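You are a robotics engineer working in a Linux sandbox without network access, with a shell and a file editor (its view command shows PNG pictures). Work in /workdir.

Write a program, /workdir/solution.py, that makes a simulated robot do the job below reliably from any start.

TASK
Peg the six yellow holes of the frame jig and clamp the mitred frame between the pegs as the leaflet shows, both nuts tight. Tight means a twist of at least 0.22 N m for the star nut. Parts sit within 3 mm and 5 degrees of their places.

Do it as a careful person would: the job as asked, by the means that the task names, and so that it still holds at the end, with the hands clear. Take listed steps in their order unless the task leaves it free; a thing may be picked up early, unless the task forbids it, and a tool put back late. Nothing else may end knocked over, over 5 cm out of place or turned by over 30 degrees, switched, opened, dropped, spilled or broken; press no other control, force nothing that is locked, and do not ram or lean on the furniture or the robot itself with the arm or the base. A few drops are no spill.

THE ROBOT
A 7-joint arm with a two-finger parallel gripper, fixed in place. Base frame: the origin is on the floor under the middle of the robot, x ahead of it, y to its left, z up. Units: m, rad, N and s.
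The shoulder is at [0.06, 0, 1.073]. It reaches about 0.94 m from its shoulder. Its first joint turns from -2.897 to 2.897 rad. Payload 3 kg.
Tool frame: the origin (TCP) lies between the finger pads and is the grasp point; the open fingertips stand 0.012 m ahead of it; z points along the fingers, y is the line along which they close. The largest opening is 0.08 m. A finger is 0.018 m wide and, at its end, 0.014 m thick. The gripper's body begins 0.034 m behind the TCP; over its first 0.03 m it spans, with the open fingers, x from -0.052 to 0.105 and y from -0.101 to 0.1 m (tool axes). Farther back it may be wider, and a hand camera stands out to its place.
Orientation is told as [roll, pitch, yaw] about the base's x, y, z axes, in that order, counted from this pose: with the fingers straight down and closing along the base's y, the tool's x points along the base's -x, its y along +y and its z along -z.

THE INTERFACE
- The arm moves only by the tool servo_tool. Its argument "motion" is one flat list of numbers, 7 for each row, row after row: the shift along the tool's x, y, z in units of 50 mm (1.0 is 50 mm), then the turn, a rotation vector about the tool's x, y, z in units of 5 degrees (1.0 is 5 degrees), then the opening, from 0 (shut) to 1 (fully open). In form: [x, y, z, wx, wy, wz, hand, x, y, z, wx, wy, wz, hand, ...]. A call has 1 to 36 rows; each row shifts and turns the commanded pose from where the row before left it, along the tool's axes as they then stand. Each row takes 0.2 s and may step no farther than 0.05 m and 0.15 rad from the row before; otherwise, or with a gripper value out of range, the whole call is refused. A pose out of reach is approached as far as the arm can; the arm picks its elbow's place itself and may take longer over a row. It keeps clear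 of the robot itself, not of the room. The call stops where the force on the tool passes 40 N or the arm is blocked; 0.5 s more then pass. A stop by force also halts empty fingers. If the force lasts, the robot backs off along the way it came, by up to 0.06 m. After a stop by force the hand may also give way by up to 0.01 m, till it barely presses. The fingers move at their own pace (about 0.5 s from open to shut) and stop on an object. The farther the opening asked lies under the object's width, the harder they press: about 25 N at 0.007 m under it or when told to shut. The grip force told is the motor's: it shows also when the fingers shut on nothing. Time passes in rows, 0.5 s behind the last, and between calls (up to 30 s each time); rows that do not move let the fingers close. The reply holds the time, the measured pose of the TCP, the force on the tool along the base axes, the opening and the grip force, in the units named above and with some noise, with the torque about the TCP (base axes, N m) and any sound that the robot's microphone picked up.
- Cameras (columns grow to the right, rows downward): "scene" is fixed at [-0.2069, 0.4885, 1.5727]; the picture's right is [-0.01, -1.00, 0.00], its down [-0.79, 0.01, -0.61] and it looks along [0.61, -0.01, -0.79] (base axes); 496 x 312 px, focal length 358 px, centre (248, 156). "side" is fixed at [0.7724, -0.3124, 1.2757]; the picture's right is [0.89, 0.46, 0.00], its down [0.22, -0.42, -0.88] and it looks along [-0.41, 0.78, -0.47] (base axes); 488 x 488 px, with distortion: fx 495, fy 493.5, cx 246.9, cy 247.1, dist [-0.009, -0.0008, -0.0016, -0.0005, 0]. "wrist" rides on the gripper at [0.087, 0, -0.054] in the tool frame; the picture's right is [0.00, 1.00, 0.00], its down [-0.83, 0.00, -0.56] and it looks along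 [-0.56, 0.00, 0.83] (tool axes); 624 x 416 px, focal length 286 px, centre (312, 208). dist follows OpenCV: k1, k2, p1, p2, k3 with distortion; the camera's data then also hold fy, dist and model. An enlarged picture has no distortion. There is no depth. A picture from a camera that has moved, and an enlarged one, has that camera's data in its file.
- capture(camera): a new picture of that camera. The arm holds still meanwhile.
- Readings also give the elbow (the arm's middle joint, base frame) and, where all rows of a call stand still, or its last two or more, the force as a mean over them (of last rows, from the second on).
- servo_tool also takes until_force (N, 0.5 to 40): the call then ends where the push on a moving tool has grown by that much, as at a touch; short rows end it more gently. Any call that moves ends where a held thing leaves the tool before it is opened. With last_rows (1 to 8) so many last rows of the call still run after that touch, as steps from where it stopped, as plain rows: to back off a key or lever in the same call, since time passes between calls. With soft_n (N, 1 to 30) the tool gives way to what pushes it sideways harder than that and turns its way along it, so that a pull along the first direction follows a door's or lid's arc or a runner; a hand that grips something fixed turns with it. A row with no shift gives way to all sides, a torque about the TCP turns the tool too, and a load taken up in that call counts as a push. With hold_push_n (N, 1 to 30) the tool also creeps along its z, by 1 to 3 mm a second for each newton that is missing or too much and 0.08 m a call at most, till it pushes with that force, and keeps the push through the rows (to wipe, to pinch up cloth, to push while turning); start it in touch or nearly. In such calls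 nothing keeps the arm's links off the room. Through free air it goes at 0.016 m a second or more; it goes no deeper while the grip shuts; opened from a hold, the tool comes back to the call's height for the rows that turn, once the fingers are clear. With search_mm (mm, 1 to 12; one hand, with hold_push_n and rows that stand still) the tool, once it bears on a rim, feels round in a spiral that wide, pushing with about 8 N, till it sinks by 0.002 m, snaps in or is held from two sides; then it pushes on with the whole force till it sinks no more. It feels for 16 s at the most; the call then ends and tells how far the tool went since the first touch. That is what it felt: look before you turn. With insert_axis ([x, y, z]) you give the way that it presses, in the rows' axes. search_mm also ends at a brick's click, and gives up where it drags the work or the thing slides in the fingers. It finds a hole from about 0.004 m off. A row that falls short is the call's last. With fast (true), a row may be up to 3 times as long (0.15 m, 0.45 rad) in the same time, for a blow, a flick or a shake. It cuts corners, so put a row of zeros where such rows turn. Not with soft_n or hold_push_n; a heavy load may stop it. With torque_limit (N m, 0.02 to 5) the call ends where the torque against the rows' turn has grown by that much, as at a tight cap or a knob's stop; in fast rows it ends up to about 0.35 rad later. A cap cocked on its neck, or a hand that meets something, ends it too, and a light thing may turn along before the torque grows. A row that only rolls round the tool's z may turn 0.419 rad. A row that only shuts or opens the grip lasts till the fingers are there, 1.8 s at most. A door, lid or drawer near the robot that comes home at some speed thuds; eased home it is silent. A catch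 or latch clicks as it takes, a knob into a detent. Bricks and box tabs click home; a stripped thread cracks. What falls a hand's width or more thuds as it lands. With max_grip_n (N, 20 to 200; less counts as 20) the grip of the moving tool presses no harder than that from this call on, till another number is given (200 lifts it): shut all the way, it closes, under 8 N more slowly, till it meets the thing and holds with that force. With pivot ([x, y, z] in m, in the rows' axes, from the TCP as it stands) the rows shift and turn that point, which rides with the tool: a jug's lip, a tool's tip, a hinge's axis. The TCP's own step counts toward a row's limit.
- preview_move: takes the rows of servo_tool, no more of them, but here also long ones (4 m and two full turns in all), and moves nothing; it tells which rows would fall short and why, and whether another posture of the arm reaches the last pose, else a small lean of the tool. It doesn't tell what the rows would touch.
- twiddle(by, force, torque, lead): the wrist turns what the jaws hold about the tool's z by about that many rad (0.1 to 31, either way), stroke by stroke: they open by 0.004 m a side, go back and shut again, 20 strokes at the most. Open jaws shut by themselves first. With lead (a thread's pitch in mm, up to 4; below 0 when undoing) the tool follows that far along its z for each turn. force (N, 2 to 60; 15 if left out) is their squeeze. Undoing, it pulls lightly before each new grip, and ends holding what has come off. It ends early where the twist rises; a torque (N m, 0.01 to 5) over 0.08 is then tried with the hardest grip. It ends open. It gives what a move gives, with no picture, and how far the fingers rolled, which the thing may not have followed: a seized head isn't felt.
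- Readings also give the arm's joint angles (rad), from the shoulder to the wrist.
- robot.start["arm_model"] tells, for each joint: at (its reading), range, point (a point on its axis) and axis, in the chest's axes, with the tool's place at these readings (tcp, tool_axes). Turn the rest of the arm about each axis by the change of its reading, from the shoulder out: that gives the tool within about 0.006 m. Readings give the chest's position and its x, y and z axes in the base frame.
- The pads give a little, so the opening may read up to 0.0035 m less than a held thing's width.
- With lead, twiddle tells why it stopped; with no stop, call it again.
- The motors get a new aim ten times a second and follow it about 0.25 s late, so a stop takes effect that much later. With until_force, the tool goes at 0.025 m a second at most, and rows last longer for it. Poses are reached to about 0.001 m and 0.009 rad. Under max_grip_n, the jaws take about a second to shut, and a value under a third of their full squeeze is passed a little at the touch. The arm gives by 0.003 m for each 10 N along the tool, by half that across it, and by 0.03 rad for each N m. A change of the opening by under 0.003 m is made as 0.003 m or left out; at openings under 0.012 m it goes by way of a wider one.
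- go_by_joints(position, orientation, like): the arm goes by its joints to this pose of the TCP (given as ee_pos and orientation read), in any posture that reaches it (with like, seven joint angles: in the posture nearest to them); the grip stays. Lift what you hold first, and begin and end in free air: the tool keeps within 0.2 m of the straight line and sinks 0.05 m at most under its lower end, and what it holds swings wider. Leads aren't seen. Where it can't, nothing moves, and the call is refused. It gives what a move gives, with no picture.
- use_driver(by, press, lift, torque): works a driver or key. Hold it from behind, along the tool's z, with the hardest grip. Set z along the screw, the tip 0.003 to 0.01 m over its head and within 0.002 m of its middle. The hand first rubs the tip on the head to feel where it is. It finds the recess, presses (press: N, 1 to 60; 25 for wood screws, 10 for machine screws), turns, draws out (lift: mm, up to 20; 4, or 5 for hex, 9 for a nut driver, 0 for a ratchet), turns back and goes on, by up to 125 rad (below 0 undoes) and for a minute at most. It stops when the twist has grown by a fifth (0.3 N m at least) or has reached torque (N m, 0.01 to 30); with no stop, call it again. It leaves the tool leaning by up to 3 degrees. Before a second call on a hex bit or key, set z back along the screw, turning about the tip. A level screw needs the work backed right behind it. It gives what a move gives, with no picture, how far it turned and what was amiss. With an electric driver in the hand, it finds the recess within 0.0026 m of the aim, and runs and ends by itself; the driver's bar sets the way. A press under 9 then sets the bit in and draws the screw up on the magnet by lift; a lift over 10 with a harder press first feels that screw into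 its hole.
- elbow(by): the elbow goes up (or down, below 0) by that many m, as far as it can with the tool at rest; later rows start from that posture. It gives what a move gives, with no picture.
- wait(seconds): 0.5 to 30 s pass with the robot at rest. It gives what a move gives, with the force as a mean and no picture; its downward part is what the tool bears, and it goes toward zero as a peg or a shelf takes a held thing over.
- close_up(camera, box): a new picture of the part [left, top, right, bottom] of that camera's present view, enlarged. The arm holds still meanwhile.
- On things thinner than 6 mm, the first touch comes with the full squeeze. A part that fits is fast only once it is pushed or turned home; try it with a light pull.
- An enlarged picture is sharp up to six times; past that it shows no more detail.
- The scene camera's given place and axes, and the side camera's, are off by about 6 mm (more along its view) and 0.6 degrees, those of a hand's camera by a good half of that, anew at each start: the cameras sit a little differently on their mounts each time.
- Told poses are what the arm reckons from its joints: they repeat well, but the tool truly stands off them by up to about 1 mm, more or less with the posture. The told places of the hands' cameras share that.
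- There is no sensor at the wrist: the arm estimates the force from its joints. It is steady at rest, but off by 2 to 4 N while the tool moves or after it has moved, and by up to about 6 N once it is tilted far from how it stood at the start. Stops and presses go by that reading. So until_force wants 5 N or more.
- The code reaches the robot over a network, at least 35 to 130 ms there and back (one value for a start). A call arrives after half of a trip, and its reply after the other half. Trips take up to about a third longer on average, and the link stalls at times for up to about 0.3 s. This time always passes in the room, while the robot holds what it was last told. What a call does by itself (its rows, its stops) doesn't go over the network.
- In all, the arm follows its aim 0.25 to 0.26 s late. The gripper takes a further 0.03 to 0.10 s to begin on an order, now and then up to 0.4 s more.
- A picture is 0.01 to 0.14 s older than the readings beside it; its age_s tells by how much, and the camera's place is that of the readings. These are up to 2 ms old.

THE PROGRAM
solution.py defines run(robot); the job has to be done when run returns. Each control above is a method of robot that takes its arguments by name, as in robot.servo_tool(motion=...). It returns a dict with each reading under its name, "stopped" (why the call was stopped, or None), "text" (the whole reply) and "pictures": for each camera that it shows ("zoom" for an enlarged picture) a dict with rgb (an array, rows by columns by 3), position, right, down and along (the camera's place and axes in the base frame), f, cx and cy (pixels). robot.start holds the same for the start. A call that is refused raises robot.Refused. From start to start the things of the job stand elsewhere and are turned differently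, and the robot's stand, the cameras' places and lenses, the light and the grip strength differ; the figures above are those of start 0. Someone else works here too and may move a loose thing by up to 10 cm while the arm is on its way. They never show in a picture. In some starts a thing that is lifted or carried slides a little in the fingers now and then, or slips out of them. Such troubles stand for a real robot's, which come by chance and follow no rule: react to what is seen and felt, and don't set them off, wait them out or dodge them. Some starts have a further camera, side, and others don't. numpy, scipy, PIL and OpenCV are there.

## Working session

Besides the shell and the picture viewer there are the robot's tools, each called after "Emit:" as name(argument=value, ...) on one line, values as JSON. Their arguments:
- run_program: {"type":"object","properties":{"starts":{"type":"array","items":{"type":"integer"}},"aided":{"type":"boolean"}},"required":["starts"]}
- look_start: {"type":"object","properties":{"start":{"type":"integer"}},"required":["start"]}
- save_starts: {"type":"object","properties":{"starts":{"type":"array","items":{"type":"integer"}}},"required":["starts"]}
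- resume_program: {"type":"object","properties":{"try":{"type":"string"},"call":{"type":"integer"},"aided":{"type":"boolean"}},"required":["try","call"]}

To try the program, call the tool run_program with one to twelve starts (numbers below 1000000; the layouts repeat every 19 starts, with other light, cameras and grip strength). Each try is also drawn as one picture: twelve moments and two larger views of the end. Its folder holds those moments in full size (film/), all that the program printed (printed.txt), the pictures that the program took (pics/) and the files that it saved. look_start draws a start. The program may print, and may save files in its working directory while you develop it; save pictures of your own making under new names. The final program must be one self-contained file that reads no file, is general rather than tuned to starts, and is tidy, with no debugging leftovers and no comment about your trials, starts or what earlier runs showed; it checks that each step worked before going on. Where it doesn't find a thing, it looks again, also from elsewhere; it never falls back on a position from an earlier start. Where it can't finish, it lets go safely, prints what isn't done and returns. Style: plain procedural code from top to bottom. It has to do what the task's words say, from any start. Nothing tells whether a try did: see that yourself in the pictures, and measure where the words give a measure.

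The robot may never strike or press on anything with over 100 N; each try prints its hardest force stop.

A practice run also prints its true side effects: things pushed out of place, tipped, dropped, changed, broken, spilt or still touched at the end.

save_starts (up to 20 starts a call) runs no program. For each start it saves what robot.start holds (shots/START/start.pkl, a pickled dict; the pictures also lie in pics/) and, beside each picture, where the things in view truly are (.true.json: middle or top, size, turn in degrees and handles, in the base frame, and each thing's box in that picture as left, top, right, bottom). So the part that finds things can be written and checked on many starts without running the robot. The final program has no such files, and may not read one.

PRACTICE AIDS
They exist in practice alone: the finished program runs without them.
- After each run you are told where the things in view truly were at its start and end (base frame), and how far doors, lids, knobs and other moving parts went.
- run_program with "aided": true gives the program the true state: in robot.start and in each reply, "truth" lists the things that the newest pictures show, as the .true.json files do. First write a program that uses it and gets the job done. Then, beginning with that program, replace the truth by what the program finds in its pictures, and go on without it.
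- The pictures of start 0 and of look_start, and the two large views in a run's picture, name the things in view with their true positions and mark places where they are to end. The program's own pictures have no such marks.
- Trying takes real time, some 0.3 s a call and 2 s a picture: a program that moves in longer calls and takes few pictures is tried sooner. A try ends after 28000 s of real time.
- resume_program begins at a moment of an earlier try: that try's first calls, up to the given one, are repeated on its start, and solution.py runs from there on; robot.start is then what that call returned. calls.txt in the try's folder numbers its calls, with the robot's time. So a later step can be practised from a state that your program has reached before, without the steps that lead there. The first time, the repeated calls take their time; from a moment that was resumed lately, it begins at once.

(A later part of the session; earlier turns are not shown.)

```bash
cd /workdir && cat src/d_cam.py src/e_fit.py src/f_shape.py
```

```text
# ---------------------------------------------------------------- pictures

def view_of(picture, on_hand):
    """A picture without distortion, with its camera as a frame (x right, y down, z along)."""
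    rgb, f = np.ascontiguousarray(picture["rgb"]), float(picture["f"])
    centre = np.array([picture["cx"], picture["cy"]], float) - 0.5
    if picture.get("dist") is not None and picture.get("model", "radial") == "radial":
        lens = np.array([[f, 0, centre[0]], [0, picture.get("fy", f), centre[1]], [0, 0, 1]])
        plain = np.array([[f, 0, centre[0]], [0, f, centre[1]], [0, 0, 1]])
        rgb = cv2.undistort(rgb, lens, np.array(picture["dist"], float), None, plain)
    axes = Rotation.from_matrix(np.array([picture[k] for k in ("right", "down", "along")]).T).as_matrix()
    told = frame(picture["position"], axes)
    return dict(rgb=rgb, f=f, centre=centre, told=told, on_hand=on_hand, opening=arm["opening"],
                camera=told @ arm["mount"] if on_hand else told, tool=tool_frame(arm["pose"]))


def capture(camera="wrist"):
    return view_of(arm["robot"].capture(camera=camera)["pictures"][camera], camera == "wrist")


def project(view, points):
    local = apply(inverse(view["camera"]), points)
    return local[..., :2] / np.maximum(local[..., 2:], 1e-3) * view["f"] + view["centre"]


def on_plane(view, pixels, z):
    """Where the rays through these pixels meet the level plane at height z."""
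    pixels = np.asarray(pixels, float)
    rays = np.concatenate([(pixels - view["centre"]) / view["f"], np.ones(pixels.shape[:-1] + (1,))], -1)
    rays = rays @ view["camera"][:3, :3].T
    origin = view["camera"][:3, 3]
    return origin + rays * (z - origin[2]) / np.minimum(rays[..., 2:], -1e-3)


def sample(image, pixels, outside=0):
    """Bilinear samples of an image at an array of pixels of any shape."""
    flat = np.clip(pixels.reshape(-1, 2), -1e4, 1e4).astype(np.float32)
    padded = np.concatenate([flat, np.zeros((-len(flat) % 512 + 512, 2), np.float32)]).reshape(-1, 512, 2)
    values = cv2.remap(image, padded, None, cv2.INTER_LINEAR, borderValue=(outside,) * 4)
    return values.reshape(-1, *image.shape[2:])[:len(flat)].reshape(pixels.shape[:-1] + image.shape[2:])


def viewpoint(target, distance, yaw, pitches):
    """The first reachable pose, by these pitches, from which the hand camera looks at the target."""
    for pitch in pitches:
        axes = tool_frame([0, 0, 0, 0, pitch, yaw])[:3, :3]
        pose = tool_pose(frame(target - axes @ (CAMERA_ALONG * distance + CAMERA_PLACE), axes))
        if reachable(pose):
            return pose
    return None


def yellowness(view):
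    if "yellow" not in view:
        rgb = view["rgb"].astype(np.float32)
        view["yellow"] = (np.minimum(rgb[..., 0], 1.25 * rgb[..., 1]) - rgb[..., 2]) / (rgb.max(2) + 25)
    return view["yellow"]


def ring_centres(view):
    """Pixels in the middle of yellow blobs that have a dark hole."""
    yellow = cv2.GaussianBlur(yellowness(view), (0, 0), 0.6)
    red = view["rgb"][..., 0].astype(np.float32)
    yellow = yellow * (view["rgb"][..., 1] > 0.62 * red)
    found = []
    for level in (0.55, 0.47, 0.4, 0.33, 0.26):
        outlines, tree = cv2.findContours((yellow > level).astype(np.uint8), cv2.RETR_CCOMP, cv2.CHAIN_APPROX_NONE)
        for outline, links in zip(outlines, tree[0] if outlines else []):
            if links[3] >= 0 or links[2] < 0 or not 12 <= len(outline) <= 400:
                continue
            centre, size, _ = cv2.fitEllipse(outline)
            oval = abs(cv2.contourArea(outline) / (math.pi / 4 * size[0] * size[1] + 1e-6) - 1) < 0.12
            middle = np.array([centre])
            if oval and sample(red, middle)[0] < 0.65 * sample(red, outline[:, 0]).mean() \
                    and all(np.hypot(*(middle[0] - other)) > 3 for other in found):
                found.append(middle[0])
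    return np.array(found).reshape(-1, 2)


def jig_from_rings(view):
    """The jig's frame from the pattern of its yellow rings, with the number of rings that agree."""
    eye = view["camera"][:3, 3]
    depth = eye[2] - (arm["shoulder"][2] - 0.3)
    spots = (on_plane(view, ring_centres(view), eye[2] - depth) - eye)[:, :2] @ [1, 1j]
    pattern = YELLOW_HOLES @ [1, 1j]
    best, best_score = (None, 0), 0
    for (a, b), (i, j) in itertools.product(itertools.combinations(spots[:40], 2),
                                            itertools.permutations(range(6), 2)):
        factor = (b - a) / (pattern[j] - pattern[i])
        if not 0.6 < abs(factor) < 1.6:
            continue
        misses = np.abs((a + (pattern - pattern[i]) * factor)[:, None] - spots)
        agree = misses.min(1) < 0.009
        score = agree.sum() - misses.min(1)[agree].sum() * 10
        if agree.sum() >= 4 and score > best_score:
            factor, middle = np.linalg.lstsq(np.c_[pattern[agree], np.ones(agree.sum())],
                                             spots[misses.argmin(1)[agree]], rcond=None)[0]
            origin = eye + np.array([middle.real, middle.imag, -depth]) / abs(factor)
            facing = azimuth(origin) - math.pi / 2
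            best = level_frame(*origin, facing + wrap(np.angle(factor) - facing, math.pi)), agree.sum()
            best_score = score
    return best


# ---------------------------------------------------------------- fitting shapes to pictures
# An edge sample is a row of eight: its point, its direction, its side and how much it counts.
# The side is 1 if the picture is brighter on the edge's left, -1 if darker, 0 if that is not known.

def line_edges(a, b, side=0, spacing=0.002):
    a, b = np.asarray(a, float), np.asarray(b, float)
    count = max(1, round(np.linalg.norm(b - a) / spacing))
    return np.c_[a + (b - a) * (np.arange(count)[:, None] + 0.5) / count, np.tile([*unit(b - a), side, 1], (count, 1))]


def circle(radius, z=0.0, count=16, centre=(0, 0)):
    angles = np.arange(count) * 2 * math.pi / count
    return np.c_[centre[0] + radius * np.cos(angles), centre[1] + radius * np.sin(angles), np.full(count, z)]


def circle_edges(radius, z, side, count=36, centre=(0, 0)):
    outward = circle(1, 0, count)
    return np.c_[circle(radius, z, count, centre), -outward[:, 1], outward[:, 0], outward[:, 2], np.tile([side, 1], (count, 1))]


def box_corners(x, y, z):
    return np.array(list(itertools.product(x, y, z)), float)


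def box_surface(x, y, z, spacing=0.005):
    """Points on a box's sides and on its face of highest z."""
    axes = [np.linspace(*ends, math.ceil((ends[1] - ends[0]) / spacing) + 1) for ends in (x, y, z)]
    points = np.array(list(itertools.product(*axes)))
    return points[np.isin(points[:, 0], x) | np.isin(points[:, 1], y) | (points[:, 2] == z[1])]


def finger_solids(tool, opening):
    half = opening / 2
    tip = box_corners((-0.0095, 0.0095), (half, half + 0.016), (0.01,))
    root = box_corners((-0.011, 0.011), (half, half + 0.028), (-0.022, -0.04))
    return [apply(tool, np.r_[tip, root] * [1, side, 1]) for side in (1, -1)]


def covered(view, solids, margin=3):
    """The mask of the picture that the fingers and these convex solids cover."""
    mask = np.zeros(view["rgb"].shape[:2], np.uint8)
    if view["on_hand"]:
        solids = [*solids, *finger_solids(view["tool"], view["opening"] - 0.002)]
    for solid in solids:
        ahead = apply(inverse(view["camera"]), solid)[:, 2] > 0.004
        if ahead.sum() >= 3:
            pixels = np.clip(project(view, solid[ahead]), -3000, 3000)
            cv2.fillConvexPoly(mask, cv2.convexHull(pixels.round().astype(np.int32)), 1)
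    mask[[0, -1]] = mask[:, [0, -1]] = 1
    return cv2.dilate(mask, cv2.getStructuringElement(cv2.MORPH_ELLIPSE, (2 * margin + 1,) * 2))


def edge_image(view):
    """Brightness and two colour channels, in linear light, where blur does not shift an edge."""
    if "edges" not in view:
        red, green, blue = (view["rgb"].astype(np.float32).transpose(2, 0, 1) / 255) ** 2.2
        view["edges"] = np.dstack([(red + green + blue) / 3, red - blue, 2 * green - red - blue])
    return view["edges"]


def trace(view, matrix, edges, hidden, reach):
    """Look across each visible edge sample for the edge in the picture."""
    pixels = project(view, apply(matrix, edges[:, :3]))
    keep = sample(hidden, pixels, 1) == 0
    edges, pixels = edges[keep], pixels[keep]
    along = unit(project(view, apply(matrix, edges[:, :3] + 1e-4 * edges[:, 3:6])) - pixels)
    left = np.c_[along[:, 1], -along[:, 0]]
    offsets = np.arange(-reach - 2, reach + 2.1, 0.5)
    grid = pixels[:, None] + offsets[:, None] * left[:, None]
    profile = sum(sample(edge_image(view), grid + k * along[:, None]) for k in (-1, 0, 1)) / 3
    slope = ndimage.gaussian_filter1d(profile, 1.3, axis=1, order=1) / (profile[..., :1].mean(1, keepdims=True) + 0.02)
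    strength = np.linalg.norm(slope, axis=2)
    signed = (slope[..., 0] + 0.5 * slope[..., 1]) * edges[:, 6:7]
    strength = np.where(edges[:, 6:7] == 0, strength, np.maximum(signed, 0))
    strength[sample(hidden, grid, 1) > 0] = 0
    before, middle, after = strength[:, 3:-5], strength[:, 4:-4], strength[:, 5:-3]
    peaks = np.where((middle > before) & (middle >= after), middle, 0)
    best = (np.sqrt(peaks) * np.exp(-0.7 * (offsets[4:-4] / reach) ** 2)).argmax(1)
    pick = np.arange(len(best)), best
    bend = np.minimum(before[pick] - 2 * middle[pick] + after[pick], -1e-6)
    shift = offsets[4:-4][best] + 0.5 * np.clip(0.5 * (before[pick] - after[pick]) / bend, -0.5, 0.5)
    return dict(view=view, points=edges[:, :3], target=pixels + shift[:, None] * left, left=left, count=edges[:, 7].sum(),
                weight=np.clip((peaks[pick] - 0.012) / 0.04, 0, 1) * edges[:, 7])


def misses(traced, matrix, camera=None):
    view = traced["view"] if camera is None else dict(traced["view"], camera=camera)
    return ((project(view, apply(matrix, traced["points"])) - traced["target"]) * traced["left"]).sum(1)


def solve(residuals, weight, spread, start, scale):
    """Robust Gauss-Newton for parameters that are expected within the given spread of zero."""
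    values, spread = start.copy(), np.asarray(spread, float)
    for _ in range(4):
        now = residuals(values)
        slopes = np.array([(residuals(values + 1e-5 * step) - now) / 1e-5 for step in np.eye(len(values))])
        trust = weight / (1 + (now / scale) ** 2) ** 1.5 / scale ** 2
        normal = (slopes * trust) @ slopes.T + np.diag(spread ** -2)
        values = values - np.linalg.solve(normal, (slopes * trust) @ now + values / spread ** 2)
    return values


def fit_shape(views, matrix, edges, spread, reaches, solids=()):
    """Move a shape till its edges lie on those in the pictures.

    Gives its frame, the share of its visible edge that the pictures bear out, and the number of visible samples.
    """
    hidden = [covered(view, solids) for view in views]
    step = np.zeros(6)
    for reach in reaches:
        now = matrix @ nudge(step)
        traces = [trace(view, now, edges(view, now), mask, reach) for view, mask in zip(views, hidden)]
        weight = np.concatenate([traced["weight"] for traced in traces])
        count = sum(traced["count"] for traced in traces)
        if count < 4:
            return matrix, 0.0, count

        def residuals(values):
            moved = matrix @ nudge(values)
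            return np.concatenate([misses(traced, moved) for traced in traces])

        step = solve(residuals, weight, spread, step, max(0.7, reach / 3))
    return matrix @ nudge(step), weight[np.abs(residuals(step)) < 1].sum() / count, count


def jig_edges(*_):
    rings = [circle_edges(RING_RADIUS, 0, 1, 48, hole) for hole in YELLOW_HOLES]
    holes = [circle_edges(HOLE_RADIUS, -0.001, -1, 20, hole) for hole in PLAIN_HOLES]
    return np.concatenate(rings + holes)


def stud_solids(jig):
    return [apply(jig, np.r_[circle(0.0045, 0, 8, stud), circle(0.0045, STUD_HEIGHT, 8, stud)]) for stud in STUDS]


def calibrate(views, jig):
    """The jig's frame and the hand camera's true seat on its mount, from pictures of the empty jig."""
    seen = []
    for view in views:
        guess, rings = jig_from_rings(view)
        if rings >= 4 and np.linalg.norm(guess[:3, 3] - jig[:3, 3]) < 0.04:
            guess = guess @ nudge([0, 0, 0, 0, 0, math.pi * (abs(wrap(heading(guess) - heading(jig))) > 1.5)])
            solids = stud_solids(guess)
            fitted, support, _ = fit_shape([view], guess, jig_edges, [0.01] * 3 + [0.02] * 3, (5, 3, 2), solids)
            if support > 0.5:
                seen.append(trace(view, fitted, jig_edges(), covered(view, solids), 2))
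    if len(seen) < 3:
        raise Trouble("the jig does not show clearly in the hand camera")

    def frames(values):
        return jig @ nudge([*values[:3], 0, 0, values[3]]), nudge(values[4:])

    def residuals(values):
        moved, mount = frames(values)
        return np.concatenate([misses(traced, moved, traced["view"]["told"] @ mount) for traced in seen])

    values, weight = np.zeros(10), np.concatenate([traced["weight"] for traced in seen])
    for scale in (30, 8, 2, 1):
        values = solve(residuals, weight * min(scale, 10) ** 2, [0.1] * 4 + [0.005, 0.005, 0.008] + [0.008] * 3, values, scale)
    return frames(values)


# ---------------------------------------------------------------- the parts' shapes
# A shape is a few convex solids, and marks: edges on its faces, each with the way that its face looks.
# A tube is known by its marks alone, the other parts by their outline too.

def polygon_edges(corners, side=0):
    return np.concatenate([line_edges(a, b, side) for a, b in zip(corners, np.roll(corners, -1, 0))])


def tube_shape(length):
    def corner(end, y, z):
        return [end * (length / 2 - 0.01 - y), y, z]

    ring = (-1, -1), (1, -1), (1, 1), (-1, 1)
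    marks = []
    for sign in (-1, 1):
        marks += [([0, 0, sign], polygon_edges([corner(end, 0.0095 * y, 0.0098 * sign) for end, y in ring])),
                  ([0, sign, 0], polygon_edges([corner(end, 0.0098 * sign, 0.0095 * z) for end, z in ring])),
                  ([0.7 * sign, 0.7, 0], polygon_edges([corner(sign, 0.008 * y, 0.008 * z * sign) for y, z in ring], -1)[::2])]
    points = box_surface((-length / 2, length / 2), (-0.01, 0.01), (-0.01, 0.01))
    points[:, 0] *= 1 - (0.02 + 2 * points[:, 1]) / length
    return dict(solids=[np.array([corner(end, 0.01 * y, 0.01 * z) for end in (-1, 1) for y, z in ring])], marks=marks,
                points=points, width=0.020, height=0.020, length=length, span=length / 2 - 0.026, colour="grey", count=2)


def bridge_shape():
    marks = [([0, 0, z], circle_edges(0.0048, 0.008 * z, -1, 24)) for z in (-1, 1)]
    marks += [([0, 0, z], line_edges([0.058 * end, -0.011, 0.008 * z], [0.058 * end, 0.011, 0.008 * z], spacing=0.001))
              for end in (-1, 1) for z in (-1, 1)]
    extent = (-0.058, 0.058), (-0.011, 0.011), (-0.008, 0.008)
    return dict(solids=[box_corners(*extent)], marks=marks, points=box_surface(*extent),
                width=0.022, height=0.016, length=0.116, span=0.044, colour="orange", count=2)


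def peg_shape():
    body = np.r_[circle(0.0125, -0.008, 24), circle(0.0125, 0.018, 24), circle(0.01, 0.026, 24)]
    shank = np.r_[circle(0.0079, -0.008, 24), circle(0.0079, -0.024, 24), circle(0.0065, -0.026, 24)]
    return dict(solids=[body, shank], marks=[([0, 0, 1], circle_edges(0.01, 0.026, 0))], points=np.r_[body, shank],
                width=0.025, height=0.052, length=0.025, span=0, colour="grey", count=6)


def nut_shape():
    def lobes(z, inset):
        radius = 0.016 - inset + 0.001 * np.cos(np.arange(36) * math.pi / 3)
        return circle(1, z, 36) * np.c_[radius, radius, np.ones(36)]

    head = np.r_[lobes(-0.003, 0), lobes(0.0095, 0), lobes(0.011, 0.0015)]
    hub = np.r_[circle(0.01, -0.003, 24), circle(0.01, -0.011, 24)]
    return dict(solids=[head, hub], marks=[([0, 0, 1], circle_edges(0.0044, 0.011, -1, 18))], points=np.r_[head, hub],
                width=0.031, height=0.022, length=0.034, span=0, colour="grey", count=2)


SHAPES = {"peg": peg_shape(), "long tube": tube_shape(0.174), "short tube": tube_shape(0.124),
          "bridge": bridge_shape(), "nut": nut_shape()}


def solids_of(kind, matrix):
    return [apply(matrix, solid) for solid in SHAPES[kind]["solids"]]


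def edges_of(kind):
    """The function that gives the edge samples of this kind of part in a view."""
    def visible(view, matrix):
        shape = SHAPES[kind]
        eye = apply(inverse(matrix), view["camera"][:3, 3])
        edges = [mark for normal, mark in shape["marks"] if unit(eye - mark[:, :3].mean(0)) @ normal > 0.25]
        if "tube" in kind and edges:
            return np.concatenate(edges)
        pixels = [project(view, solid).astype(np.float32) for solid in solids_of(kind, matrix)]
        rings = [cv2.convexHull(corners, returnPoints=False).ravel() for corners in pixels]
        spacing = 2.5 * np.linalg.norm(eye) / view["f"]
        for index, (solid, ring) in enumerate(zip(shape["solids"], rings)):
            outline = np.concatenate([line_edges(solid[a], solid[b], 0, spacing) for a, b in zip(ring, np.roll(ring, 1))])
            for other in set(range(len(rings))) - {index}:
                inside = [cv2.pointPolygonTest(pixels[other][rings[other]], (float(u), float(v)), True) > -1.5
                          for u, v in project(view, apply(matrix, outline[:, :3]))]
                outline = outline[~np.array(inside, bool)]
            edges.append(outline)
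        return np.concatenate(edges)
    return visible


def fit_part(views, kind, matrix, about, spread, reaches, solids=(), lengthwise=1.0, in_sight=None):
    """Fit a part that may move from its frame by this spread along and round the axes of the frame about.

    The edges that run along the part count by the factor lengthwise; in_sight tells which points a view can show.
    """
    own = inverse(about) @ matrix

    def edges(view, now):
        samples = edges_of(kind)(view, now @ own)
        samples[np.abs(samples[:, 3]) > 0.999, 7] = lengthwise
        if in_sight:
            samples[:, 7] *= in_sight(view, apply(now @ own, samples[:, :3]))
        return np.c_[apply(own, samples[:, :3]), samples[:, 3:6] @ own[:3, :3].T, samples[:, 6:]]

    fitted, support, samples = fit_shape(views, about, edges, spread, reaches, solids)
    return fitted @ own, support, samples


def jig_solids(jig):
    plate = box_corners(PLATE_HALF[0] * np.array([-1, 1]), PLATE_HALF[1] * np.array([-1, 1]), (-PLATE_HEIGHT, 0))
    feet = box_corners((-0.149, 0.149), (-0.012, 0.012), (-PLATE_HEIGHT, 0.007 - PLATE_HEIGHT))
    return [apply(jig, plate), apply(jig, feet), *stud_solids(jig)]
```

```bash
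cd /workdir && cat src/g_find.py src/h_plan.py src/h_stray.py
```

```text
# ---------------------------------------------------------------- finding the parts
# A part is a dict: its kind, its frame, and the seat that it has been put in, if any.

def cells():
    """The middles of the map's cells in the jig's frame, at the height of the plate's top."""
    x, y = np.meshgrid(*[np.arange(low, high, CELL) for low, high in zip(MAP_LOW, MAP_HIGH)])
    return np.dstack([x, y, 0 * x])


def to_map(points):
    return (apply(inverse(world["jig"]), points)[..., :2] - MAP_LOW) / CELL


def fill(image, pixels, value=1):
    cv2.fillConvexPoly(image, cv2.convexHull(np.clip(pixels * 8, -30000, 30000).round().astype(np.int32)), value, shift=3)
    return image


def grown(mask, radius):
    return cv2.dilate(mask, cv2.getStructuringElement(cv2.MORPH_ELLIPSE, (2 * round(radius) + 1,) * 2))


def tints(view):
    """Red against blue, green against both, and brightness, all as logarithms."""
    if "tints" not in view:
        red, green, blue = np.log(cv2.GaussianBlur(view["rgb"].astype(np.float32), (0, 0), 0.9) + 4).transpose(2, 0, 1)
        view["tints"] = np.dstack([red - blue, 2 * green - red - blue, (red + green + blue) / 3])
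    return view["tints"]


def learn_wood(views):
    """The bench's colour, from the band round the jig."""
    grid = cells()
    gap = (np.abs(grid[..., :2]) - PLATE_HALF).max(2)
    band = apply(world["jig"], grid[(gap > 0.02) & (gap < 0.1)] - [0, 0, PLATE_HEIGHT])
    seen = [sample(tints(view), project(view, band))[sample(covered(view, []), project(view, band), 1) == 0] for view in views]
    world["wood"] = np.median(np.concatenate(seen), 0).astype(np.float32)


def colour_map(view, colour):
    """How surely each pixel is grey, or orange, and not the wood of the bench.

    Seen from low down the wood has a broad grey sheen; "plain grey" is what stands out from that too.
    """
    if colour not in view:
        warmth, green, _ = (tints(view) - world["wood"]).transpose(2, 0, 1)
        sheen = cv2.morphologyEx(cv2.GaussianBlur(-warmth, (0, 0), 4), cv2.MORPH_OPEN, np.ones((75, 75), np.uint8))
        view["grey"] = np.clip((-warmth - 0.13) / 0.2, 0, 1)
        view["plain grey"] = np.clip((-warmth - np.clip(sheen, 0, 0.2) - 0.13) / 0.2, 0, 1)
        view["orange"] = np.clip(((warmth - green) / 2 - 0.17) / 0.14, 0, 1)
    return view[colour]


def rack_solids():
    return [world["rack"]] if "rack" in world else []


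def known_solids(without=None):
    parts = [solid for part in world["parts"] if part is not without and part["frame"] is not None
             for solid in solids_of(part["kind"], part["frame"])]
    return jig_solids(world["jig"]) + parts


def top_of(kind, matrix):
    corners = np.concatenate(solids_of(kind, matrix))
    return corners[corners[:, 2] > corners[:, 2].max() - 0.004]


def likeness(views, kind, matrix, solids):
    """How well the top has the part's colour and the surroundings have not, and how many views saw it."""
    scores, weights = [], []
    for view in views:
        blank = np.zeros(view["rgb"].shape[:2], np.uint8)
        scale = view["f"] / np.linalg.norm(matrix[:3, 3] - view["camera"][:3, 3])
        top, whole = fill(blank.copy(), project(view, top_of(kind, matrix))), blank.copy()
        for solid in solids_of(kind, matrix):
            fill(whole, project(view, solid))
        top = cv2.erode(top, np.ones((3, 3), np.uint8)) > 0
        inside = top & (covered(view, [s for s in solids if s[:, 2].max() > matrix[2, 3] + 0.004], 2) == 0)
        around = (grown(whole, 1 + 0.005 * scale) > grown(whole, 1 + 0.001 * scale)) & (covered(view, solids, 2) == 0)
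        if "bench" in world:
            ground = on_plane(view, np.argwhere(around)[:, ::-1], world["jig"][2, 3] - PLATE_HEIGHT)
            around[around] = sample(world["bench"], to_map(ground)) > 0
        if inside.sum() > 15 and around.sum() > 15:
            colour = colour_map(view, SHAPES[kind]["colour"])
            other = np.maximum(colour_map(view, "plain grey"), colour_map(view, "orange") * (kind == "bridge"))
            scores.append(colour[inside].mean() - 2 * other[around].mean())
            weights.append(min(1, inside.sum() / (scale ** 2 * SHAPES[kind]["length"] * 0.014)))
    if not scores:
        return 0.0, 0.0
    return float(np.average(scores, weights=weights * np.exp(2 * np.array(scores)))), sum(weights)


def resting_frame(kind, rotation, floor=0.0):
    """A part so turned that rests this high over the bench, as a frame over the origin of the jig's plate."""
    return frame([0, 0, floor - PLATE_HEIGHT - (SHAPES[kind]["points"] @ rotation[2]).min()], rotation)


def resting_frames(kind, toppled):
    """The ways in which a part can rest: as it is laid out, and if toppled also as it can fall."""
    quarter = math.pi / 2
    falls = {"peg": [[0, 0, 0], [0, quarter, 0], [math.pi, 0, 0]], "bridge": [[quarter, 0, 0]],
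             "nut": [[quarter, 0, 0], [1.01, 0, 0], [math.pi, 0, 0]]}.get(kind, [[quarter, 0, 0], [-quarter, 0, 0]])
    return [resting_frame(kind, np.eye(3), RACK_FLOOR * (kind == "peg")),
            *[resting_frame(kind, turned(turn)) for turn in falls if toppled]]


def candidates(views, kind, rest, solids):
    """Frames at which a level map of the part's colour matches the outline of its top, the best first."""
    top = top_of(kind, rest)
    points = apply(world["jig"], cells() + [0, 0, top[:, 2].max()])
    fused = np.full(points.shape[:2], 2, np.float32)
    for view in views:
        colour = np.where(covered(view, solids, 1), 2, colour_map(view, SHAPES[kind]["colour"])).astype(np.float32)
        fused = np.minimum(fused, sample(colour, project(view, points), 2))
    fused[fused > 1.01] = 0
    if "clutter" in world:
        fused[(world["clutter"] > 0.015) | (grown(world["bench"], 8) == 0)] *= 0.4
    size = round(max(SHAPES[kind]["length"], SHAPES[kind]["height"]) / 2 / CELL) + 14
    round_top = kind in ROUND and abs(rest[2, 2]) > 0.9
    best, best_yaw = np.full(fused.shape, -1, np.float32), np.zeros(fused.shape)
    for yaw in [0] if round_top else np.radians(np.arange(0, 360, 4)):
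        turn, blank = level_frame(0, 0, 0, yaw), np.zeros((2 * size + 1,) * 2, np.uint8)
        inside = fill(blank.copy(), apply(turn, top)[:, :2] / CELL + size)
        whole = fill(blank, np.concatenate(solids_of(kind, turn @ rest))[:, :2] / CELL + size)
        around = grown(whole, 5) - grown(whole, 1)
        match = cv2.filter2D(fused, -1, (inside / inside.sum() - 1.5 * around / around.sum()).astype(np.float32),
                             borderType=cv2.BORDER_CONSTANT)
        best_yaw[match > best] = yaw
        best = np.maximum(best, match)
    peaks = np.argwhere((best == ndimage.maximum_filter(best, 11)) & (best > 0.4) & (np.abs(cells()[..., 0]) < PART_RANGE))
    return [world["jig"] @ level_frame(*(MAP_LOW + CELL * np.array(cell[::-1])), 0, best_yaw[cell]) @ rest
            for cell in sorted(map(tuple, peaks), key=lambda cell: -best[cell])]


def higher(solids, matrix):
    return [solid for solid in solids if solid[:, 2].max() > matrix[2, 3]]


def fit_resting(views, kind, matrix, solids, reaches):
    """Fit a part that rests on something level: it can only slide and turn."""
    spin = 1e-6 if kind == "peg" and abs(matrix[2, 2]) > 0.9 else 0.3
    return fit_part(views, kind, matrix, frame(matrix[:3, 3]), [0.005, 0.005, 0.0002, 1e-6, 1e-6, spin], reaches,
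                    higher(solids, matrix))


def views_of(views, matrix):
    """The views that show this place."""
    return [view for view in views if sample(covered(view, []), project(view, matrix[None, :3, 3]), 1)[0] == 0]


def overlap(one, other):
    outlines = [cv2.convexHull(np.concatenate(solids_of(part["kind"], part["frame"]))[:, :2].astype(np.float32) * 1000)
                for part in (one, other)]
    return cv2.intersectConvexConvex(*outlines)[0] > 0.2 * min(map(cv2.contourArea, outlines))


def missing(kind):
    return SHAPES[kind]["count"] - sum(part["kind"] == kind for part in world["parts"])


def twins(kind, rest):
    """The turns on the bench that the outline of a part's top does not tell apart."""
    if kind in ROUND and abs(rest[2, 2]) > 0.9:
        return (0, 0.35, 0.7) if kind == "nut" else (0,)
    return (0,) if kind == "bridge" else (0, math.pi)


def end_support(views, kind, matrix, solids):
    """How well the views bear out the ends of a long part, or None if they do not show them."""
    _, support, samples = fit_part(views, kind, matrix, matrix, [1e-6] * 6, (2,), solids, 0)
    return support if samples > 8 else None


def judge(views, kind, guess, solids, reaches=(4, 2)):
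    """Fit a resting part from a guess. Gives how well the views bear it out, from 0 to 1, and its frame."""
    matrix, support, _ = fit_resting(views, kind, guess, solids, reaches)
    score, seen = likeness(views, kind, matrix, solids)
    if score < 0.3 or seen < 0.5:
        return 0.0, matrix
    ends = support if kind in ROUND else end_support(views, kind, matrix, higher(solids, matrix)) or 0
    return float(2 * score + support + ends) / 4, matrix


def sightings(views, kind, rest, solids, taken):
    """Parts of a kind that seem to rest so, each with its merit. Places where the taken ones lie are passed over."""
    found = []
    for guess in candidates(views, kind, rest, solids):
        sure = [part for merit, part in found if merit > SURE]
        if len(sure) >= missing(kind) or len(found) >= missing(kind) + 8:
            break
        near = views_of(views, guess)
        if near and not any(overlap(dict(kind=kind, frame=guess), part) for part in taken + sure):
            merit, matrix = max((judge(near, kind, frame(guess[:3, 3], turned([0, 0, turn]) @ guess[:3, :3]), solids)
                                 for turn in twins(kind, rest)), key=lambda fit: fit[0])
            found.append((merit, dict(kind=kind, frame=matrix, seat=None)))
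    return found


def find_parts(views, least, toppled):
    """Add to the known parts the missing ones that these views bear out at least so well."""
    for kinds in (["peg"], ["bridge"], ["long tube", "short tube"], ["nut"]):
        solids, found = known_solids(), []
        for kind in filter(missing, kinds):
            taken = [part for merit, part in found if merit > SURE]
            for rest in resting_frames(kind, toppled):
                found += sightings(views, kind, rest, solids, taken)
        for merit, part in sorted(found, key=lambda entry: -entry[0]):
            if merit > least and missing(part["kind"]) and not any(overlap(part, other) for other in world["parts"]):
                world["parts"].append(part)


# ---------------------------------------------------------------- room for the hand
# Heights on the map count from the top of the jig's plate.

def learn_rack():
    """The pegs' rack, as a bar under the row of pegs."""
    row = np.array([part["frame"][:3, 3] for part in world["parts"] if part["kind"] == "peg"])
    if len(row) >= 2:
        along = np.linalg.svd(row[:, :2] - row[:, :2].mean(0))[2][0]
        bar = level_frame(*row[:, :2].mean(0), world["jig"][2, 3] - PLATE_HEIGHT, math.atan2(along[1], along[0]))
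        ends = apply(inverse(bar), row)[:, 0]
        world["rack"] = apply(bar, box_corners((ends.min() - 0.024, ends.max() + 0.024), (-0.02, 0.02), (0, RACK_HEIGHT)))


def learn_clutter(views):
    """The bench, the leaflets that lean back at its rear, and how high other things can stand at most.

    A thing can reach up to where some view sees the bare bench behind it.
    """
    grid, solids, states, kernel = cells(), known_solids() + rack_solids(), [], np.ones((3, 3), np.uint8)
    for view in views:
        warmth, _, brightness = (tints(view) - world["wood"]).transpose(2, 0, 1)
        dark_wood = cv2.morphologyEx(((warmth > 0.1) & (brightness < -0.5)).astype(np.uint8), cv2.MORPH_OPEN, np.ones((11, 11)))
        odd = (colour_map(view, "grey") > 0.5) | (dark_wood > 0)
        states.append(np.where(covered(view, solids, 4), 2, odd * (1 - 0.1 * (brightness > 0.3))).astype(np.float32))

    def state_at(height):
        points = apply(world["jig"], grid + [0, 0, height - PLATE_HEIGHT])
        return np.min([sample(state, project(view, points), 2) for view, state in zip(views, states)], 0)

    def things(state, where):
        return cv2.morphologyEx(((state > 0.5) & (state < 1.01) & where).astype(np.uint8), cv2.MORPH_OPEN, kernel) > 0

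    ground = state_at(0)
    wood = cv2.morphologyEx((ground < 0.3).astype(np.uint8), cv2.MORPH_OPEN, kernel, iterations=5)
    bench = fill(np.zeros_like(wood), np.argwhere(wood)[:, ::-1].astype(float))
    blobs, count = ndimage.label(things(ground, grid[..., 1] > PLATE_HALF[1]))
    leaflets, clutter = np.zeros((2, *ground.shape), np.float32)
    for blob in (blobs == label for label in range(1, count + 1)):
        if blob.sum() * CELL ** 2 > 0.006 and (ground[blob] < 0.95).mean() > 0.4:
            leaflets = np.maximum(leaflets, np.minimum(np.maximum.accumulate(blob, axis=0).cumsum(0) * CELL * LEAFLET_SLOPE, 0.27))
    standing = things(ground, ((bench > 0) | (grid[..., 1] > 0)) & (leaflets == 0))
    for height in np.arange(0.01, 0.27, 0.01):
        clutter[standing] = height
        state = state_at(height)
        standing &= state > 0.5
        if height < LOW_THINGS:
            standing |= things(state, grown(np.uint8(leaflets > 0), 16) + grown(1 - bench, 6) == 0)
    world.update(bench=bench, leaflets=leaflets, clutter=clutter)


def height_maps(without=None):
    """Fine maps of what stands about.

    They hold the heights of known things with a narrow and a wide margin, those of the clutter's foot and top,
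    and how far the bare ground reaches round each cell.
    """
    size = tuple(np.round((MAP_HIGH - MAP_LOW) / FINE_CELL).astype(int))
    known, clutter = [cv2.warpAffine(world[name].astype(np.float32), np.eye(2, 3) * CELL / FINE_CELL, size) - PLATE_HEIGHT
                      for name in ("leaflets", "clutter")]
    bench = cv2.resize(world["bench"], size, interpolation=cv2.INTER_NEAREST) > 0
    before_bench = (bench.cumsum(0) == 0) & bench.any(0)
    known[before_bench] = clutter[before_bench] = -0.2
    solids = np.full_like(known, -1)
    for solid in sorted([*known_solids(without), *rack_solids()], key=lambda solid: solid[:, 2].max()):
        fill(solids, to_map(solid) * CELL / FINE_CELL, solid[:, 2].max() - world["jig"][2, 3])
    known, clutter = np.maximum(known, solids), grown(clutter, 3)
    bare = bench & (np.maximum(known, clutter) < 0.002 - PLATE_HEIGHT)
    return dict(narrow=grown(known, 1), wide=grown(known, 6), foot=np.minimum(clutter, LOW_THINGS - PLATE_HEIGHT), top=clutter,
                ground=cv2.distanceTransform(bare.astype(np.uint8), cv2.DIST_L2, 5) * FINE_CELL)


def map_cells(points):
    limit = np.round((MAP_HIGH - MAP_LOW) / FINE_CELL) - 1
    return tuple(np.clip(to_map(points) * CELL / FINE_CELL, 0, limit).round().astype(int).T[::-1])


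def room_round(points, maps):
< truncated lines 292-381 >
...ether it serves to seat the part or to set it upright."""
    kind, shape = part["kind"], SHAPES[part["kind"]]
    base = np.eye(4) if upright(part) else inverse(part["frame"]) @ level_at(part)
    heights = apply(inverse(base), shape["points"])[:, 2]
    steps = round(shape["span"] / 0.004)
    shifts, usual = np.arange(-steps, steps + 1) * 0.004, heights.max() - GRIP_DEPTH[kind]
    turns = spins(kind if kind in ROUND and abs(base[2, 2]) > 0.8 else "bridge")
    if kind in ROUND and not upright(part):
        shifts, usual = [(shape["height"] / 2 - GRIP_DEPTH[kind]) * base[2, 0]], 0
    for shift, turn, pitch, shallow in itertools.product(shifts, turns, PITCHES, (0,) if kind in ROUND else (0, 1)):
        height = max(heights.max() + 0.002 if shallow else usual, heights.min() + fingertip_drop(pitch) + 0.003)
        grip = base @ frame([shift, 0, height]) @ turn @ tool_frame([0, 0, 0, 0, pitch, 0])
        cost = (shift / 0.025) ** 2 + (pitch / 0.35) ** 2 + 0.1 * abs(pitch) + 0.9 * shallow
        if upright(part):
            end_unseen = apply(inverse(grip), shape["points"])[:, 0].max() > CAMERA_PLACE[0] + 0.01
            yield grip, cost + 0.5 * end_unseen, abs(shift) <= SEATING_SHIFT[kind] and abs(pitch) <= SEATING_PITCH[kind]
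        elif kind in ROUND:
            serves = pitch > 0.75 and (base @ turn)[2, 0] > -0.1
            yield grip, 2 - 2 * pitch if serves else 1 + abs(pitch), serves
        else:
            serves = -shift * turn[0, 0] > 0.034 and pitch <= 0
            yield grip, 50 * abs(abs(shift) - 0.044) + 2 * abs(pitch + 0.25) + shallow if serves else cost, serves


def seats_at_once(part):
    """Tells whether a part can go from where it lies to its seat in one grip."""
    return upright(part) or part["kind"] == "peg" and part["frame"][2, 2] > -0.3


def widest_opening(width, tool, maps):
    """The opening with which to come down round a part of this width, and the cost of that."""
    return min((pose_cost(tool, width + play, maps) + cost, width + play) for play, cost in ((0.016, 0), (0.010, 0.3), (0.005, 0.9)))[::-1]


def best_seat(kind, grip, maps):
    """The cost, the number and the frame (in the jig's) of the best free seat for a part that is held so."""
    options = []
    for seat in free_seats(kind)[:1 if kind == "peg" else None]:
        for spin in spins(kind)[::2 if kind == "peg" else 1]:
            place = seat_frames(kind)[seat] @ spin
            tool = world["jig"] @ place @ grip
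            swing = abs(tool_pose(tool)[5] - arm["aim"][5])
            options.append((pose_cost(tool, SHAPES[kind]["width"] + RELEASE_PLAY, maps) + 0.03 * swing, seat, place))
    return min(options, key=lambda option: option[0])


def best_grip(part, maps, serving):
    """The cost, the grip and the opening of the best way to pick a part up, if need be of those that serve."""
    best = math.inf, None, None
    for grip, cost, serves in sorted(grips(part), key=lambda option: option[1]):
        if cost >= best[0]:
            break
        if serves or not serving:
            tool = part["frame"] @ grip
            opening, extra = widest_opening(grip_width(part["kind"], grip), tool, maps)
            cost += extra + 0.03 * abs(tool_pose(tool)[5] - arm["aim"][5])
            if serving and seats_at_once(part) and cost < best[0]:
                cost += best_seat(part["kind"], grip, maps)[0]
            if cost < best[0]:
                best = cost, grip, opening
    return best


def rolling_frames(part, grip, maps):
    """The frames through which a long part is rolled from its side, with the held end out over the bench's edge.

    The last is the one in which it then lies flat. Gives None if there is no room.
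    """
    kind, shift, options = part["kind"], grip[0, 3], []
    points, opening = SHAPES[kind]["points"], grip_width(kind, grip) + 0.02
    for x, slant, way, out in itertools.product(np.arange(-0.3, 0.31, 0.025), (0, 0.3, -0.3, 0.55, -0.55), (1, -1), (0.015, 0.021)):
        edge = MAP_LOW[1] + CELL * world["bench"][:, round((x - MAP_LOW[0]) / CELL)].argmax()
        level = world["jig"] @ level_frame(x, edge - out, 0, slant - math.copysign(math.pi / 2, shift)) @ frame([-shift, 0, 0])
        frames = [level @ resting_frame(kind, turned([way * roll, 0, 0]) @ lie_of(part)) for roll in (*ROLLS, math.pi / 2)]
        frames[-1] = right_way_up(frames[-1])
        footing = abs(shift) * math.cos(slant) - out
        if footing > 0.013 and spare_roll(tool_pose(frames[0] @ grip)) > 1.4:
            tools = [frames[0] @ grip, frames[3] @ grip, frames[-2] @ grip, frames[-2] @ grip @ frame([0, 0, -0.035])]
            hand = apply(tools[-1], HAND_BODY)
            over_stand = hand[np.linalg.norm(hand[:, :2], axis=1) < STAND_RADIUS, 2] < frames[0][2, 3] + 0.02
            if not over_stand.any() and crowding(apply(frames[-1], points) + [0, 0, 0.003], maps) < 0.1:
                cost = max(pose_cost(tool, opening, maps) for tool in tools) - 30 * min(footing, 0.025)
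                options.append((cost + 0.5 * np.linalg.norm((frames[0] - part["frame"])[:3, 3]), frames))
    options = [(cost + best_grip(dict(kind=kind, frame=frames[-1]), maps, True)[0], frames)
               for cost, frames in sorted(options, key=lambda option: option[0])[:10] if cost < 3]
    return min(options, key=lambda option: option[0], default=(0, None))[1]


def right_way_up(matrix):
    """The upright frame of a long part that lies flat; upside down it looks the same."""
    return matrix if matrix[2, 2] > 0 else matrix @ nudge([0, 0, 0, 0, math.pi, 0])


def lie_of(part):
    """How a part is to be turned to rest on the bench as it rests now."""
    return np.eye(3) if upright(part) else (inverse(level_at(part)) @ part["frame"])[:3, :3]


def resting_spots(kind, rest, maps, near):
    """Frames on the bare bench for a part, the roomy ones first and of these the nearest."""
    options = []
    for x, y in itertools.product(np.arange(-0.4, 0.41, 0.025), np.arange(-0.2, 0.21, 0.025)):
        if room_round(apply(world["jig"], [[x, y, 0]]), maps) > 0.02:
            for yaw in np.arange(8) * math.pi / 4:
                matrix = world["jig"] @ level_frame(x, y, 0, yaw) @ rest
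                room = room_round(apply(matrix, SHAPES[kind]["points"]), maps)
                if room > 0.01:
                    options.append((np.linalg.norm(matrix[:2, 3] - near[:2]) - 12 * min(room, 0.035), matrix))
    return [matrix for _, matrix in sorted(options, key=lambda option: option[0])]


def drag_way(part, tool, maps, arrived):
    """The shifts, step by step, by which the tool can slide a part to where it has arrived, or None."""
    body = apply(part["frame"], SHAPES[part["kind"]]["points"])
    axes = turned([0, 0, heading(part["frame"])])[:, :2] * 0.01
    queue, done = [(0, [(0, 0)], room_round(body, maps))], {(0, 0)}
    while queue:
        cost, way, room = heapq.heappop(queue)
        if len(way) > 2 and room > 0.008 and all(arrived(frame(axes @ cell) @ part["frame"]) for cell in way[-2:]):
            return [axes @ cell for cell in way]
        for step in itertools.product((-1, 0, 1), repeat=2):
            cell = way[-1][0] + step[0], way[-1][1] + step[1]
            if cell not in done and math.hypot(*cell) < 35:
                done.add(cell)
                new_room = room_round(body + axes @ cell, maps)
                if new_room >= min(room, 0.005):
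                    extra = pose_cost(frame(axes @ cell) @ tool, DRAG_OPENING, maps) + 0.02 / (new_room + 0.002)
                    if extra < math.inf:
                        heapq.heappush(queue, (cost + math.hypot(*step) * (1 + extra), way + [cell], new_room))
    return None


def best_drag(part, maps):
    """The tool's frames for sliding a long part by its top to where it can be gripped, or None."""
    kind = part["kind"]
    top = level_frame(*part["frame"][:2, 3], top_of(kind, part["frame"])[:, 2].max(), heading(part["frame"]))
    presses = [top @ tool_frame([0, 0, fingertip_drop(pitch), 0, pitch, yaw])
               for pitch in (0, 0.3, -0.2, 0.5) for yaw in (math.pi / 2, -math.pi / 2)]
    presses = [tool for tool in presses if pose_cost(tool, DRAG_OPENING, maps) < 3]
    plain = sorted(grips(part), key=lambda option: option[1])
    for choice, limit in (([grip for grip, _, fit in plain if fit][:12], 0.5), ([grip for grip, _, _ in plain[::7]], 1.1)):
        for tool in presses[:3] if choice else []:
            way = drag_way(part, tool, maps, lambda matrix: any(
                pose_cost(matrix @ grip, SHAPES[kind]["width"] + 0.016, maps) < limit for grip in choice))
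            if way:
                return [frame(shift) @ tool for shift in way]
    return None


# ---------------------------------------------------------------- finding a part that has fallen on other things

def edge_nearness(view):
    """For each of twelve directions, how near each pixel is to an edge that runs that way."""
    if "nearness" not in view:
        image = cv2.GaussianBlur(edge_image(view), (0, 0), 0.9)
        light = image[..., :1] + 0.02
        across, down = [np.int16(cv2.Sobel(image, -1, *order) / light * 500) for order in ((1, 0), (0, 1))]
        edges = cv2.Canny(across, down, 160, 320, L2gradient=True) > 0
        angle = np.angle(((down - 1j * across) ** 2).sum(2)) / 2
        hidden, maps = covered(view, []) > 0, []
        for direction in np.arange(12) * math.pi / 12:
            distance = cv2.distanceTransform(np.uint8(~edges | (np.abs(wrap(angle - direction, math.pi)) > 0.3)), cv2.DIST_L2, 3)
            maps.append(np.where(hidden, 0.4, np.exp(-(distance / 3) ** 2)))
        view["nearness"] = np.array(maps, np.float32)
    return view["nearness"]


def edge_match(view, kind, rotation, places):
    """How well the edges of a part so turned would lie on those in the view, at each of these places."""
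    matrix = frame(places.mean(0), rotation)
    edges = edges_of(kind)(view, matrix)
    edges = edges[np.linspace(0, len(edges) - 1, 30).astype(int)]
    ways = project(view, apply(matrix, edges[:, :3] + 1e-4 * edges[:, 3:6])) - project(view, apply(matrix, edges[:, :3]))
    directions = np.round(np.angle(ways @ [1, 1j]) * 12 / math.pi).astype(int) % 12
    local = np.float32(apply(inverse(view["camera"]), places))[:, None] + np.float32(edges[:, :3] @ rotation.T @ view["camera"][:3, :3])
    nearness = edge_nearness(view)
    columns, rows = [np.clip(local[..., k] / local[..., 2] * view["f"] + view["centre"][k] + 0.5, 0, size - 1).astype(int)
                     for k, size in enumerate(nearness.shape[:0:-1])]
    return nearness[directions, rows, columns].mean(1)


def ground_map(without=None):
    """The heights of the known things on which a part can come to rest, with the plate's holes."""
    heights = np.full(np.round((MAP_HIGH - MAP_LOW) / FINE_CELL).astype(int)[::-1], -PLATE_HEIGHT, np.float32)
    solids = [*known_solids(without), *rack_solids()]
    holes = [apply(world["jig"], circle(HOLE_RADIUS, -0.02, 16, hole)) for hole in np.r_[PLAIN_HOLES, YELLOW_HOLES]]
    for solid in [solids[0], *holes, *sorted(solids[1:], key=lambda solid: solid[:, 2].max())]:
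        fill(heights, to_map(solid) * CELL / FINE_CELL, solid[:, 2].max() - world["jig"][2, 3])
    return cv2.erode(heights, cv2.getStructuringElement(cv2.MORPH_ELLIPSE, (5, 5)))


def fallen_poses(kind, point):
    """The ways in which a part can rest round a point: rotations, each with the places where it can be turned so."""
    steps = np.arange(-120, 121, 3)
    row, column = [int(index[0]) + 220 for index in map_cells(point[None])]
    ground = np.pad(ground_map(), 220, "edge")
    level = np.dstack(np.meshgrid(column + steps - 220, row + steps - 220)) * FINE_CELL + MAP_LOW
    points = SHAPES[kind]["points"]
    points = points[np.unique(np.round(points / [0.007 if kind in ROUND else 0.01, 0.008, 0.008]), axis=0, return_index=True)[1]]

    def resting(rotation):
        return np.max([ground[row + round(y / FINE_CELL) - 120:, column + round(x / FINE_CELL) - 120:][:241:3, :241:3] - z
                       for x, y, z in points @ rotation.T], 0)

    def places(heights, where):
        return apply(world["jig"], np.dstack([level, heights])[where])

    if kind in ROUND:
        for tilt in np.radians(np.arange(0, 181, 15)):
            for yaw in np.linspace(0, 2 * math.pi, max(1, round(20 * math.sin(tilt))), endpoint=False):
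                rotation = turned([0, 0, yaw]) @ turned([0, tilt, 0])
                heights = resting(rotation)
                yield world["jig"][:3, :3] @ rotation, places(heights, heights < 0.07)
        return
    for yaw in np.radians(np.arange(0, 180, 4)):
        rotations = [turned([0, 0, yaw]) @ turned([0, tilt, 0]) for tilt in np.radians(np.arange(-55, 56, 5))]
        heights = np.array([resting(rotation) for rotation in rotations])
        for rotation, height, lowest in zip(rotations, heights, heights < heights.min(0) + 0.001):
            for quarters in range(2 if kind == "bridge" else 4) if lowest.any() else ():
                yield world["jig"][:3, :3] @ rotation @ turned([quarters * math.pi / 2, 0, 0]), places(height, lowest)


def judge_fallen(views, kind, guess, ground, reaches=(6, 3, 2)):
    """Fit a part that may lie any way. Gives how well the views bear it out, from 0 to 1, and its frame."""
    def in_sight(view, points):
        way = view["camera"][:3, 3] - points
        steps = (points + way / way[:, 2:] * np.arange(0.004, 0.09, 0.004)[:, None, None]).reshape(-1, 3)
        return (steps[:, 2] - world["jig"][2, 3] > ground[map_cells(steps)]).reshape(-1, len(points)).all(0)

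    spin = 1e-6 if kind == "peg" else 0.2
    matrix, support, samples = fit_part(views, kind, guess, guess, [0.005] * 3 + [0.2, 0.2, spin], reaches, in_sight=in_sight)
    if kind not in ROUND:
        support = (2 * support + fit_part(views, kind, matrix, matrix, [1e-6] * 6, (2,), lengthwise=0, in_sight=in_sight)[1]) / 3
    return support * min(1, samples / 50), matrix


def fallen_sightings(views, kind, point):
    """Frames at which a part seems to rest near a point, each with its merit, the best first."""
    guesses, ground, found = [], ground_map(), []
    for rotation, places in fallen_poses(kind, point):
        scores = np.zeros(len(places))
        for view, keep in zip(views, (1500, 300, 60, 20, 8)):
            scores = scores + edge_match(view, kind, rotation, places)
            best = np.argsort(-scores)[:keep]
            scores, places = scores[best], places[best]
        guesses += [(score, frame(place, rotation)) for score, place in zip(scores[:8], places)]
    tried = []
    for score, guess in sorted(guesses, key=lambda entry: -entry[0]):
        if len(tried) < 25 and all(displacement(kind, guess, other) > 0.008 for other in tried):
            tried.append(guess)
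            found.append((*judge_fallen(views, kind, guess, ground), score / len(views), len(tried)))
    return sorted(found, key=lambda entry: -entry[0])
```

```bash
cd /workdir && sed -n 72,170p src/h_plan.py
```

```text
def map_cells(points):
    limit = np.round((MAP_HIGH - MAP_LOW) / FINE_CELL) - 1
    return tuple(np.clip(to_map(points) * CELL / FINE_CELL, 0, limit).round().astype(int).T[::-1])


def room_round(points, maps):
    return maps["ground"][map_cells(points)].min()


def gaps(points, maps):
    """How high the lowest of these points is over each of the maps."""
    under, heights = map_cells(points), points[:, 2] - world["jig"][2, 3]
    return {name: (heights - maps[name][under]).min() for name in ("narrow", "wide", "foot", "top")}


def hand_body():
    shell = box_surface((-0.021, 0.021), (-0.102, 0.102), (-0.105, -0.034), 0.006)
    shell[:, 0] *= np.interp(shell[:, 2], [-0.075, -0.034], [1.55, 1])
    wrist = [circle(0.055, z, 24) for z in np.arange(-0.26, -0.1, 0.015)]
    return np.concatenate([shell, *wrist, box_surface((0.07, 0.105), (-0.02, 0.02), (-0.07, -0.036), 0.007),
                           box_surface((-0.052, 0.07), (-0.02, 0.02), (-0.09, -0.06), 0.008)])


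HAND_BODY = hand_body()
FINGER = box_surface((-0.009, 0.009), (0, 0.014), (-0.034, 0.012), 0.0045)
FINGER[:, :2] *= np.c_[np.interp(FINGER[:, 2], [-0.022, -0.005], [1.17, 1]), np.interp(FINGER[:, 2], [-0.022, -0.005], [1.85, 1])]


def hand_points(opening):
    finger = FINGER + [0, opening / 2, 0]
    return np.concatenate([HAND_BODY, finger, finger * [1, -1, 1]])


def crowding(points, maps):
    """A cost for points of the hand or of its load being here; infinite where they would hit a known thing."""
    gap = gaps(points, maps)
    if gap["narrow"] < 0.0015:
        return math.inf
    return 0.7 * (gap["wide"] < 0) + 3 * (gap["foot"] < 0) + 0.4 * (gap["top"] < 0) + 25 * max(0, -gap["top"])


def pose_cost(tool, opening, maps):
    pose = tool_pose(tool)
    if not (reachable(pose) and reachable(raised(pose, HOVER))):
        return math.inf
    knocks = sum(np.linalg.norm((pose - other)[:2]) < 0.012 and np.linalg.norm((pose - other)[3:]) < 0.25 for other in world["knocks"])
    strain = 0.3 * (spare_reach(pose) < 0.02) + 0.2 * (spare_roll(pose) < 0.4)
    return crowding(apply(tool, hand_points(opening)), maps) + strain + 2 * knocks


# ---------------------------------------------------------------- choosing grips
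# A grip is the tool's frame in the frame of the part.

def seat_frames(kind):
    """The places of this kind of part in the jig's frame."""
    if kind == "peg":
        return [level_frame(x, y, 0.008, 0) for x, y in YELLOW_HOLES]
    if kind == "long tube":
        return [level_frame(0, -0.052, 0.01, 0), level_frame(0, 0.052, 0.01, math.pi)]
    if kind == "short tube":
        return [level_frame(0.077, 0, 0.01, math.pi / 2), level_frame(-0.077, 0, 0.01, -math.pi / 2)]
    return [level_frame(x, y, 0.028 if kind == "bridge" else 0.047, math.pi / 2) for x, y in STUDS]


def spins(kind):
    """The turns about its upright axis that leave a part looking the same."""
    count = {"peg": 24, "nut": 6, "bridge": 2}.get(kind, 1)
    return [level_frame(0, 0, 0, 2 * math.pi * k / count) for k in range(count)]


def free_seats(kind):
    taken = [part["seat"] for part in world["parts"] if part["kind"] == kind]
    return [seat for seat in range(SHAPES[kind]["count"]) if seat not in taken]


def fingertip_drop(pitch):
    return 0.012 * math.cos(pitch) + 0.009 * abs(math.sin(pitch))


def upright(part):
    return part["frame"][2, 2] > 0.8


def level_at(part):
    """The level frame in the middle of a part; its x runs along a long part, or to the top of a lying round one."""
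    matrix = part["frame"]
    along = matrix[:3, 2] if part["kind"] in ROUND and abs(matrix[2, 2]) < 0.8 else matrix[:3, 0]
    return level_frame(*matrix[:3, 3], math.atan2(along[1], along[0]))


def grip_width(kind, grip):
    return np.ptp(SHAPES[kind]["points"] @ grip[:3, 1])


def grips(part):
    """All ways to hold a part, each with its cost and whether it serves to seat the part or to set it upright."""
    kind, shape = part["kind"], SHAPES[part["kind"]]
```

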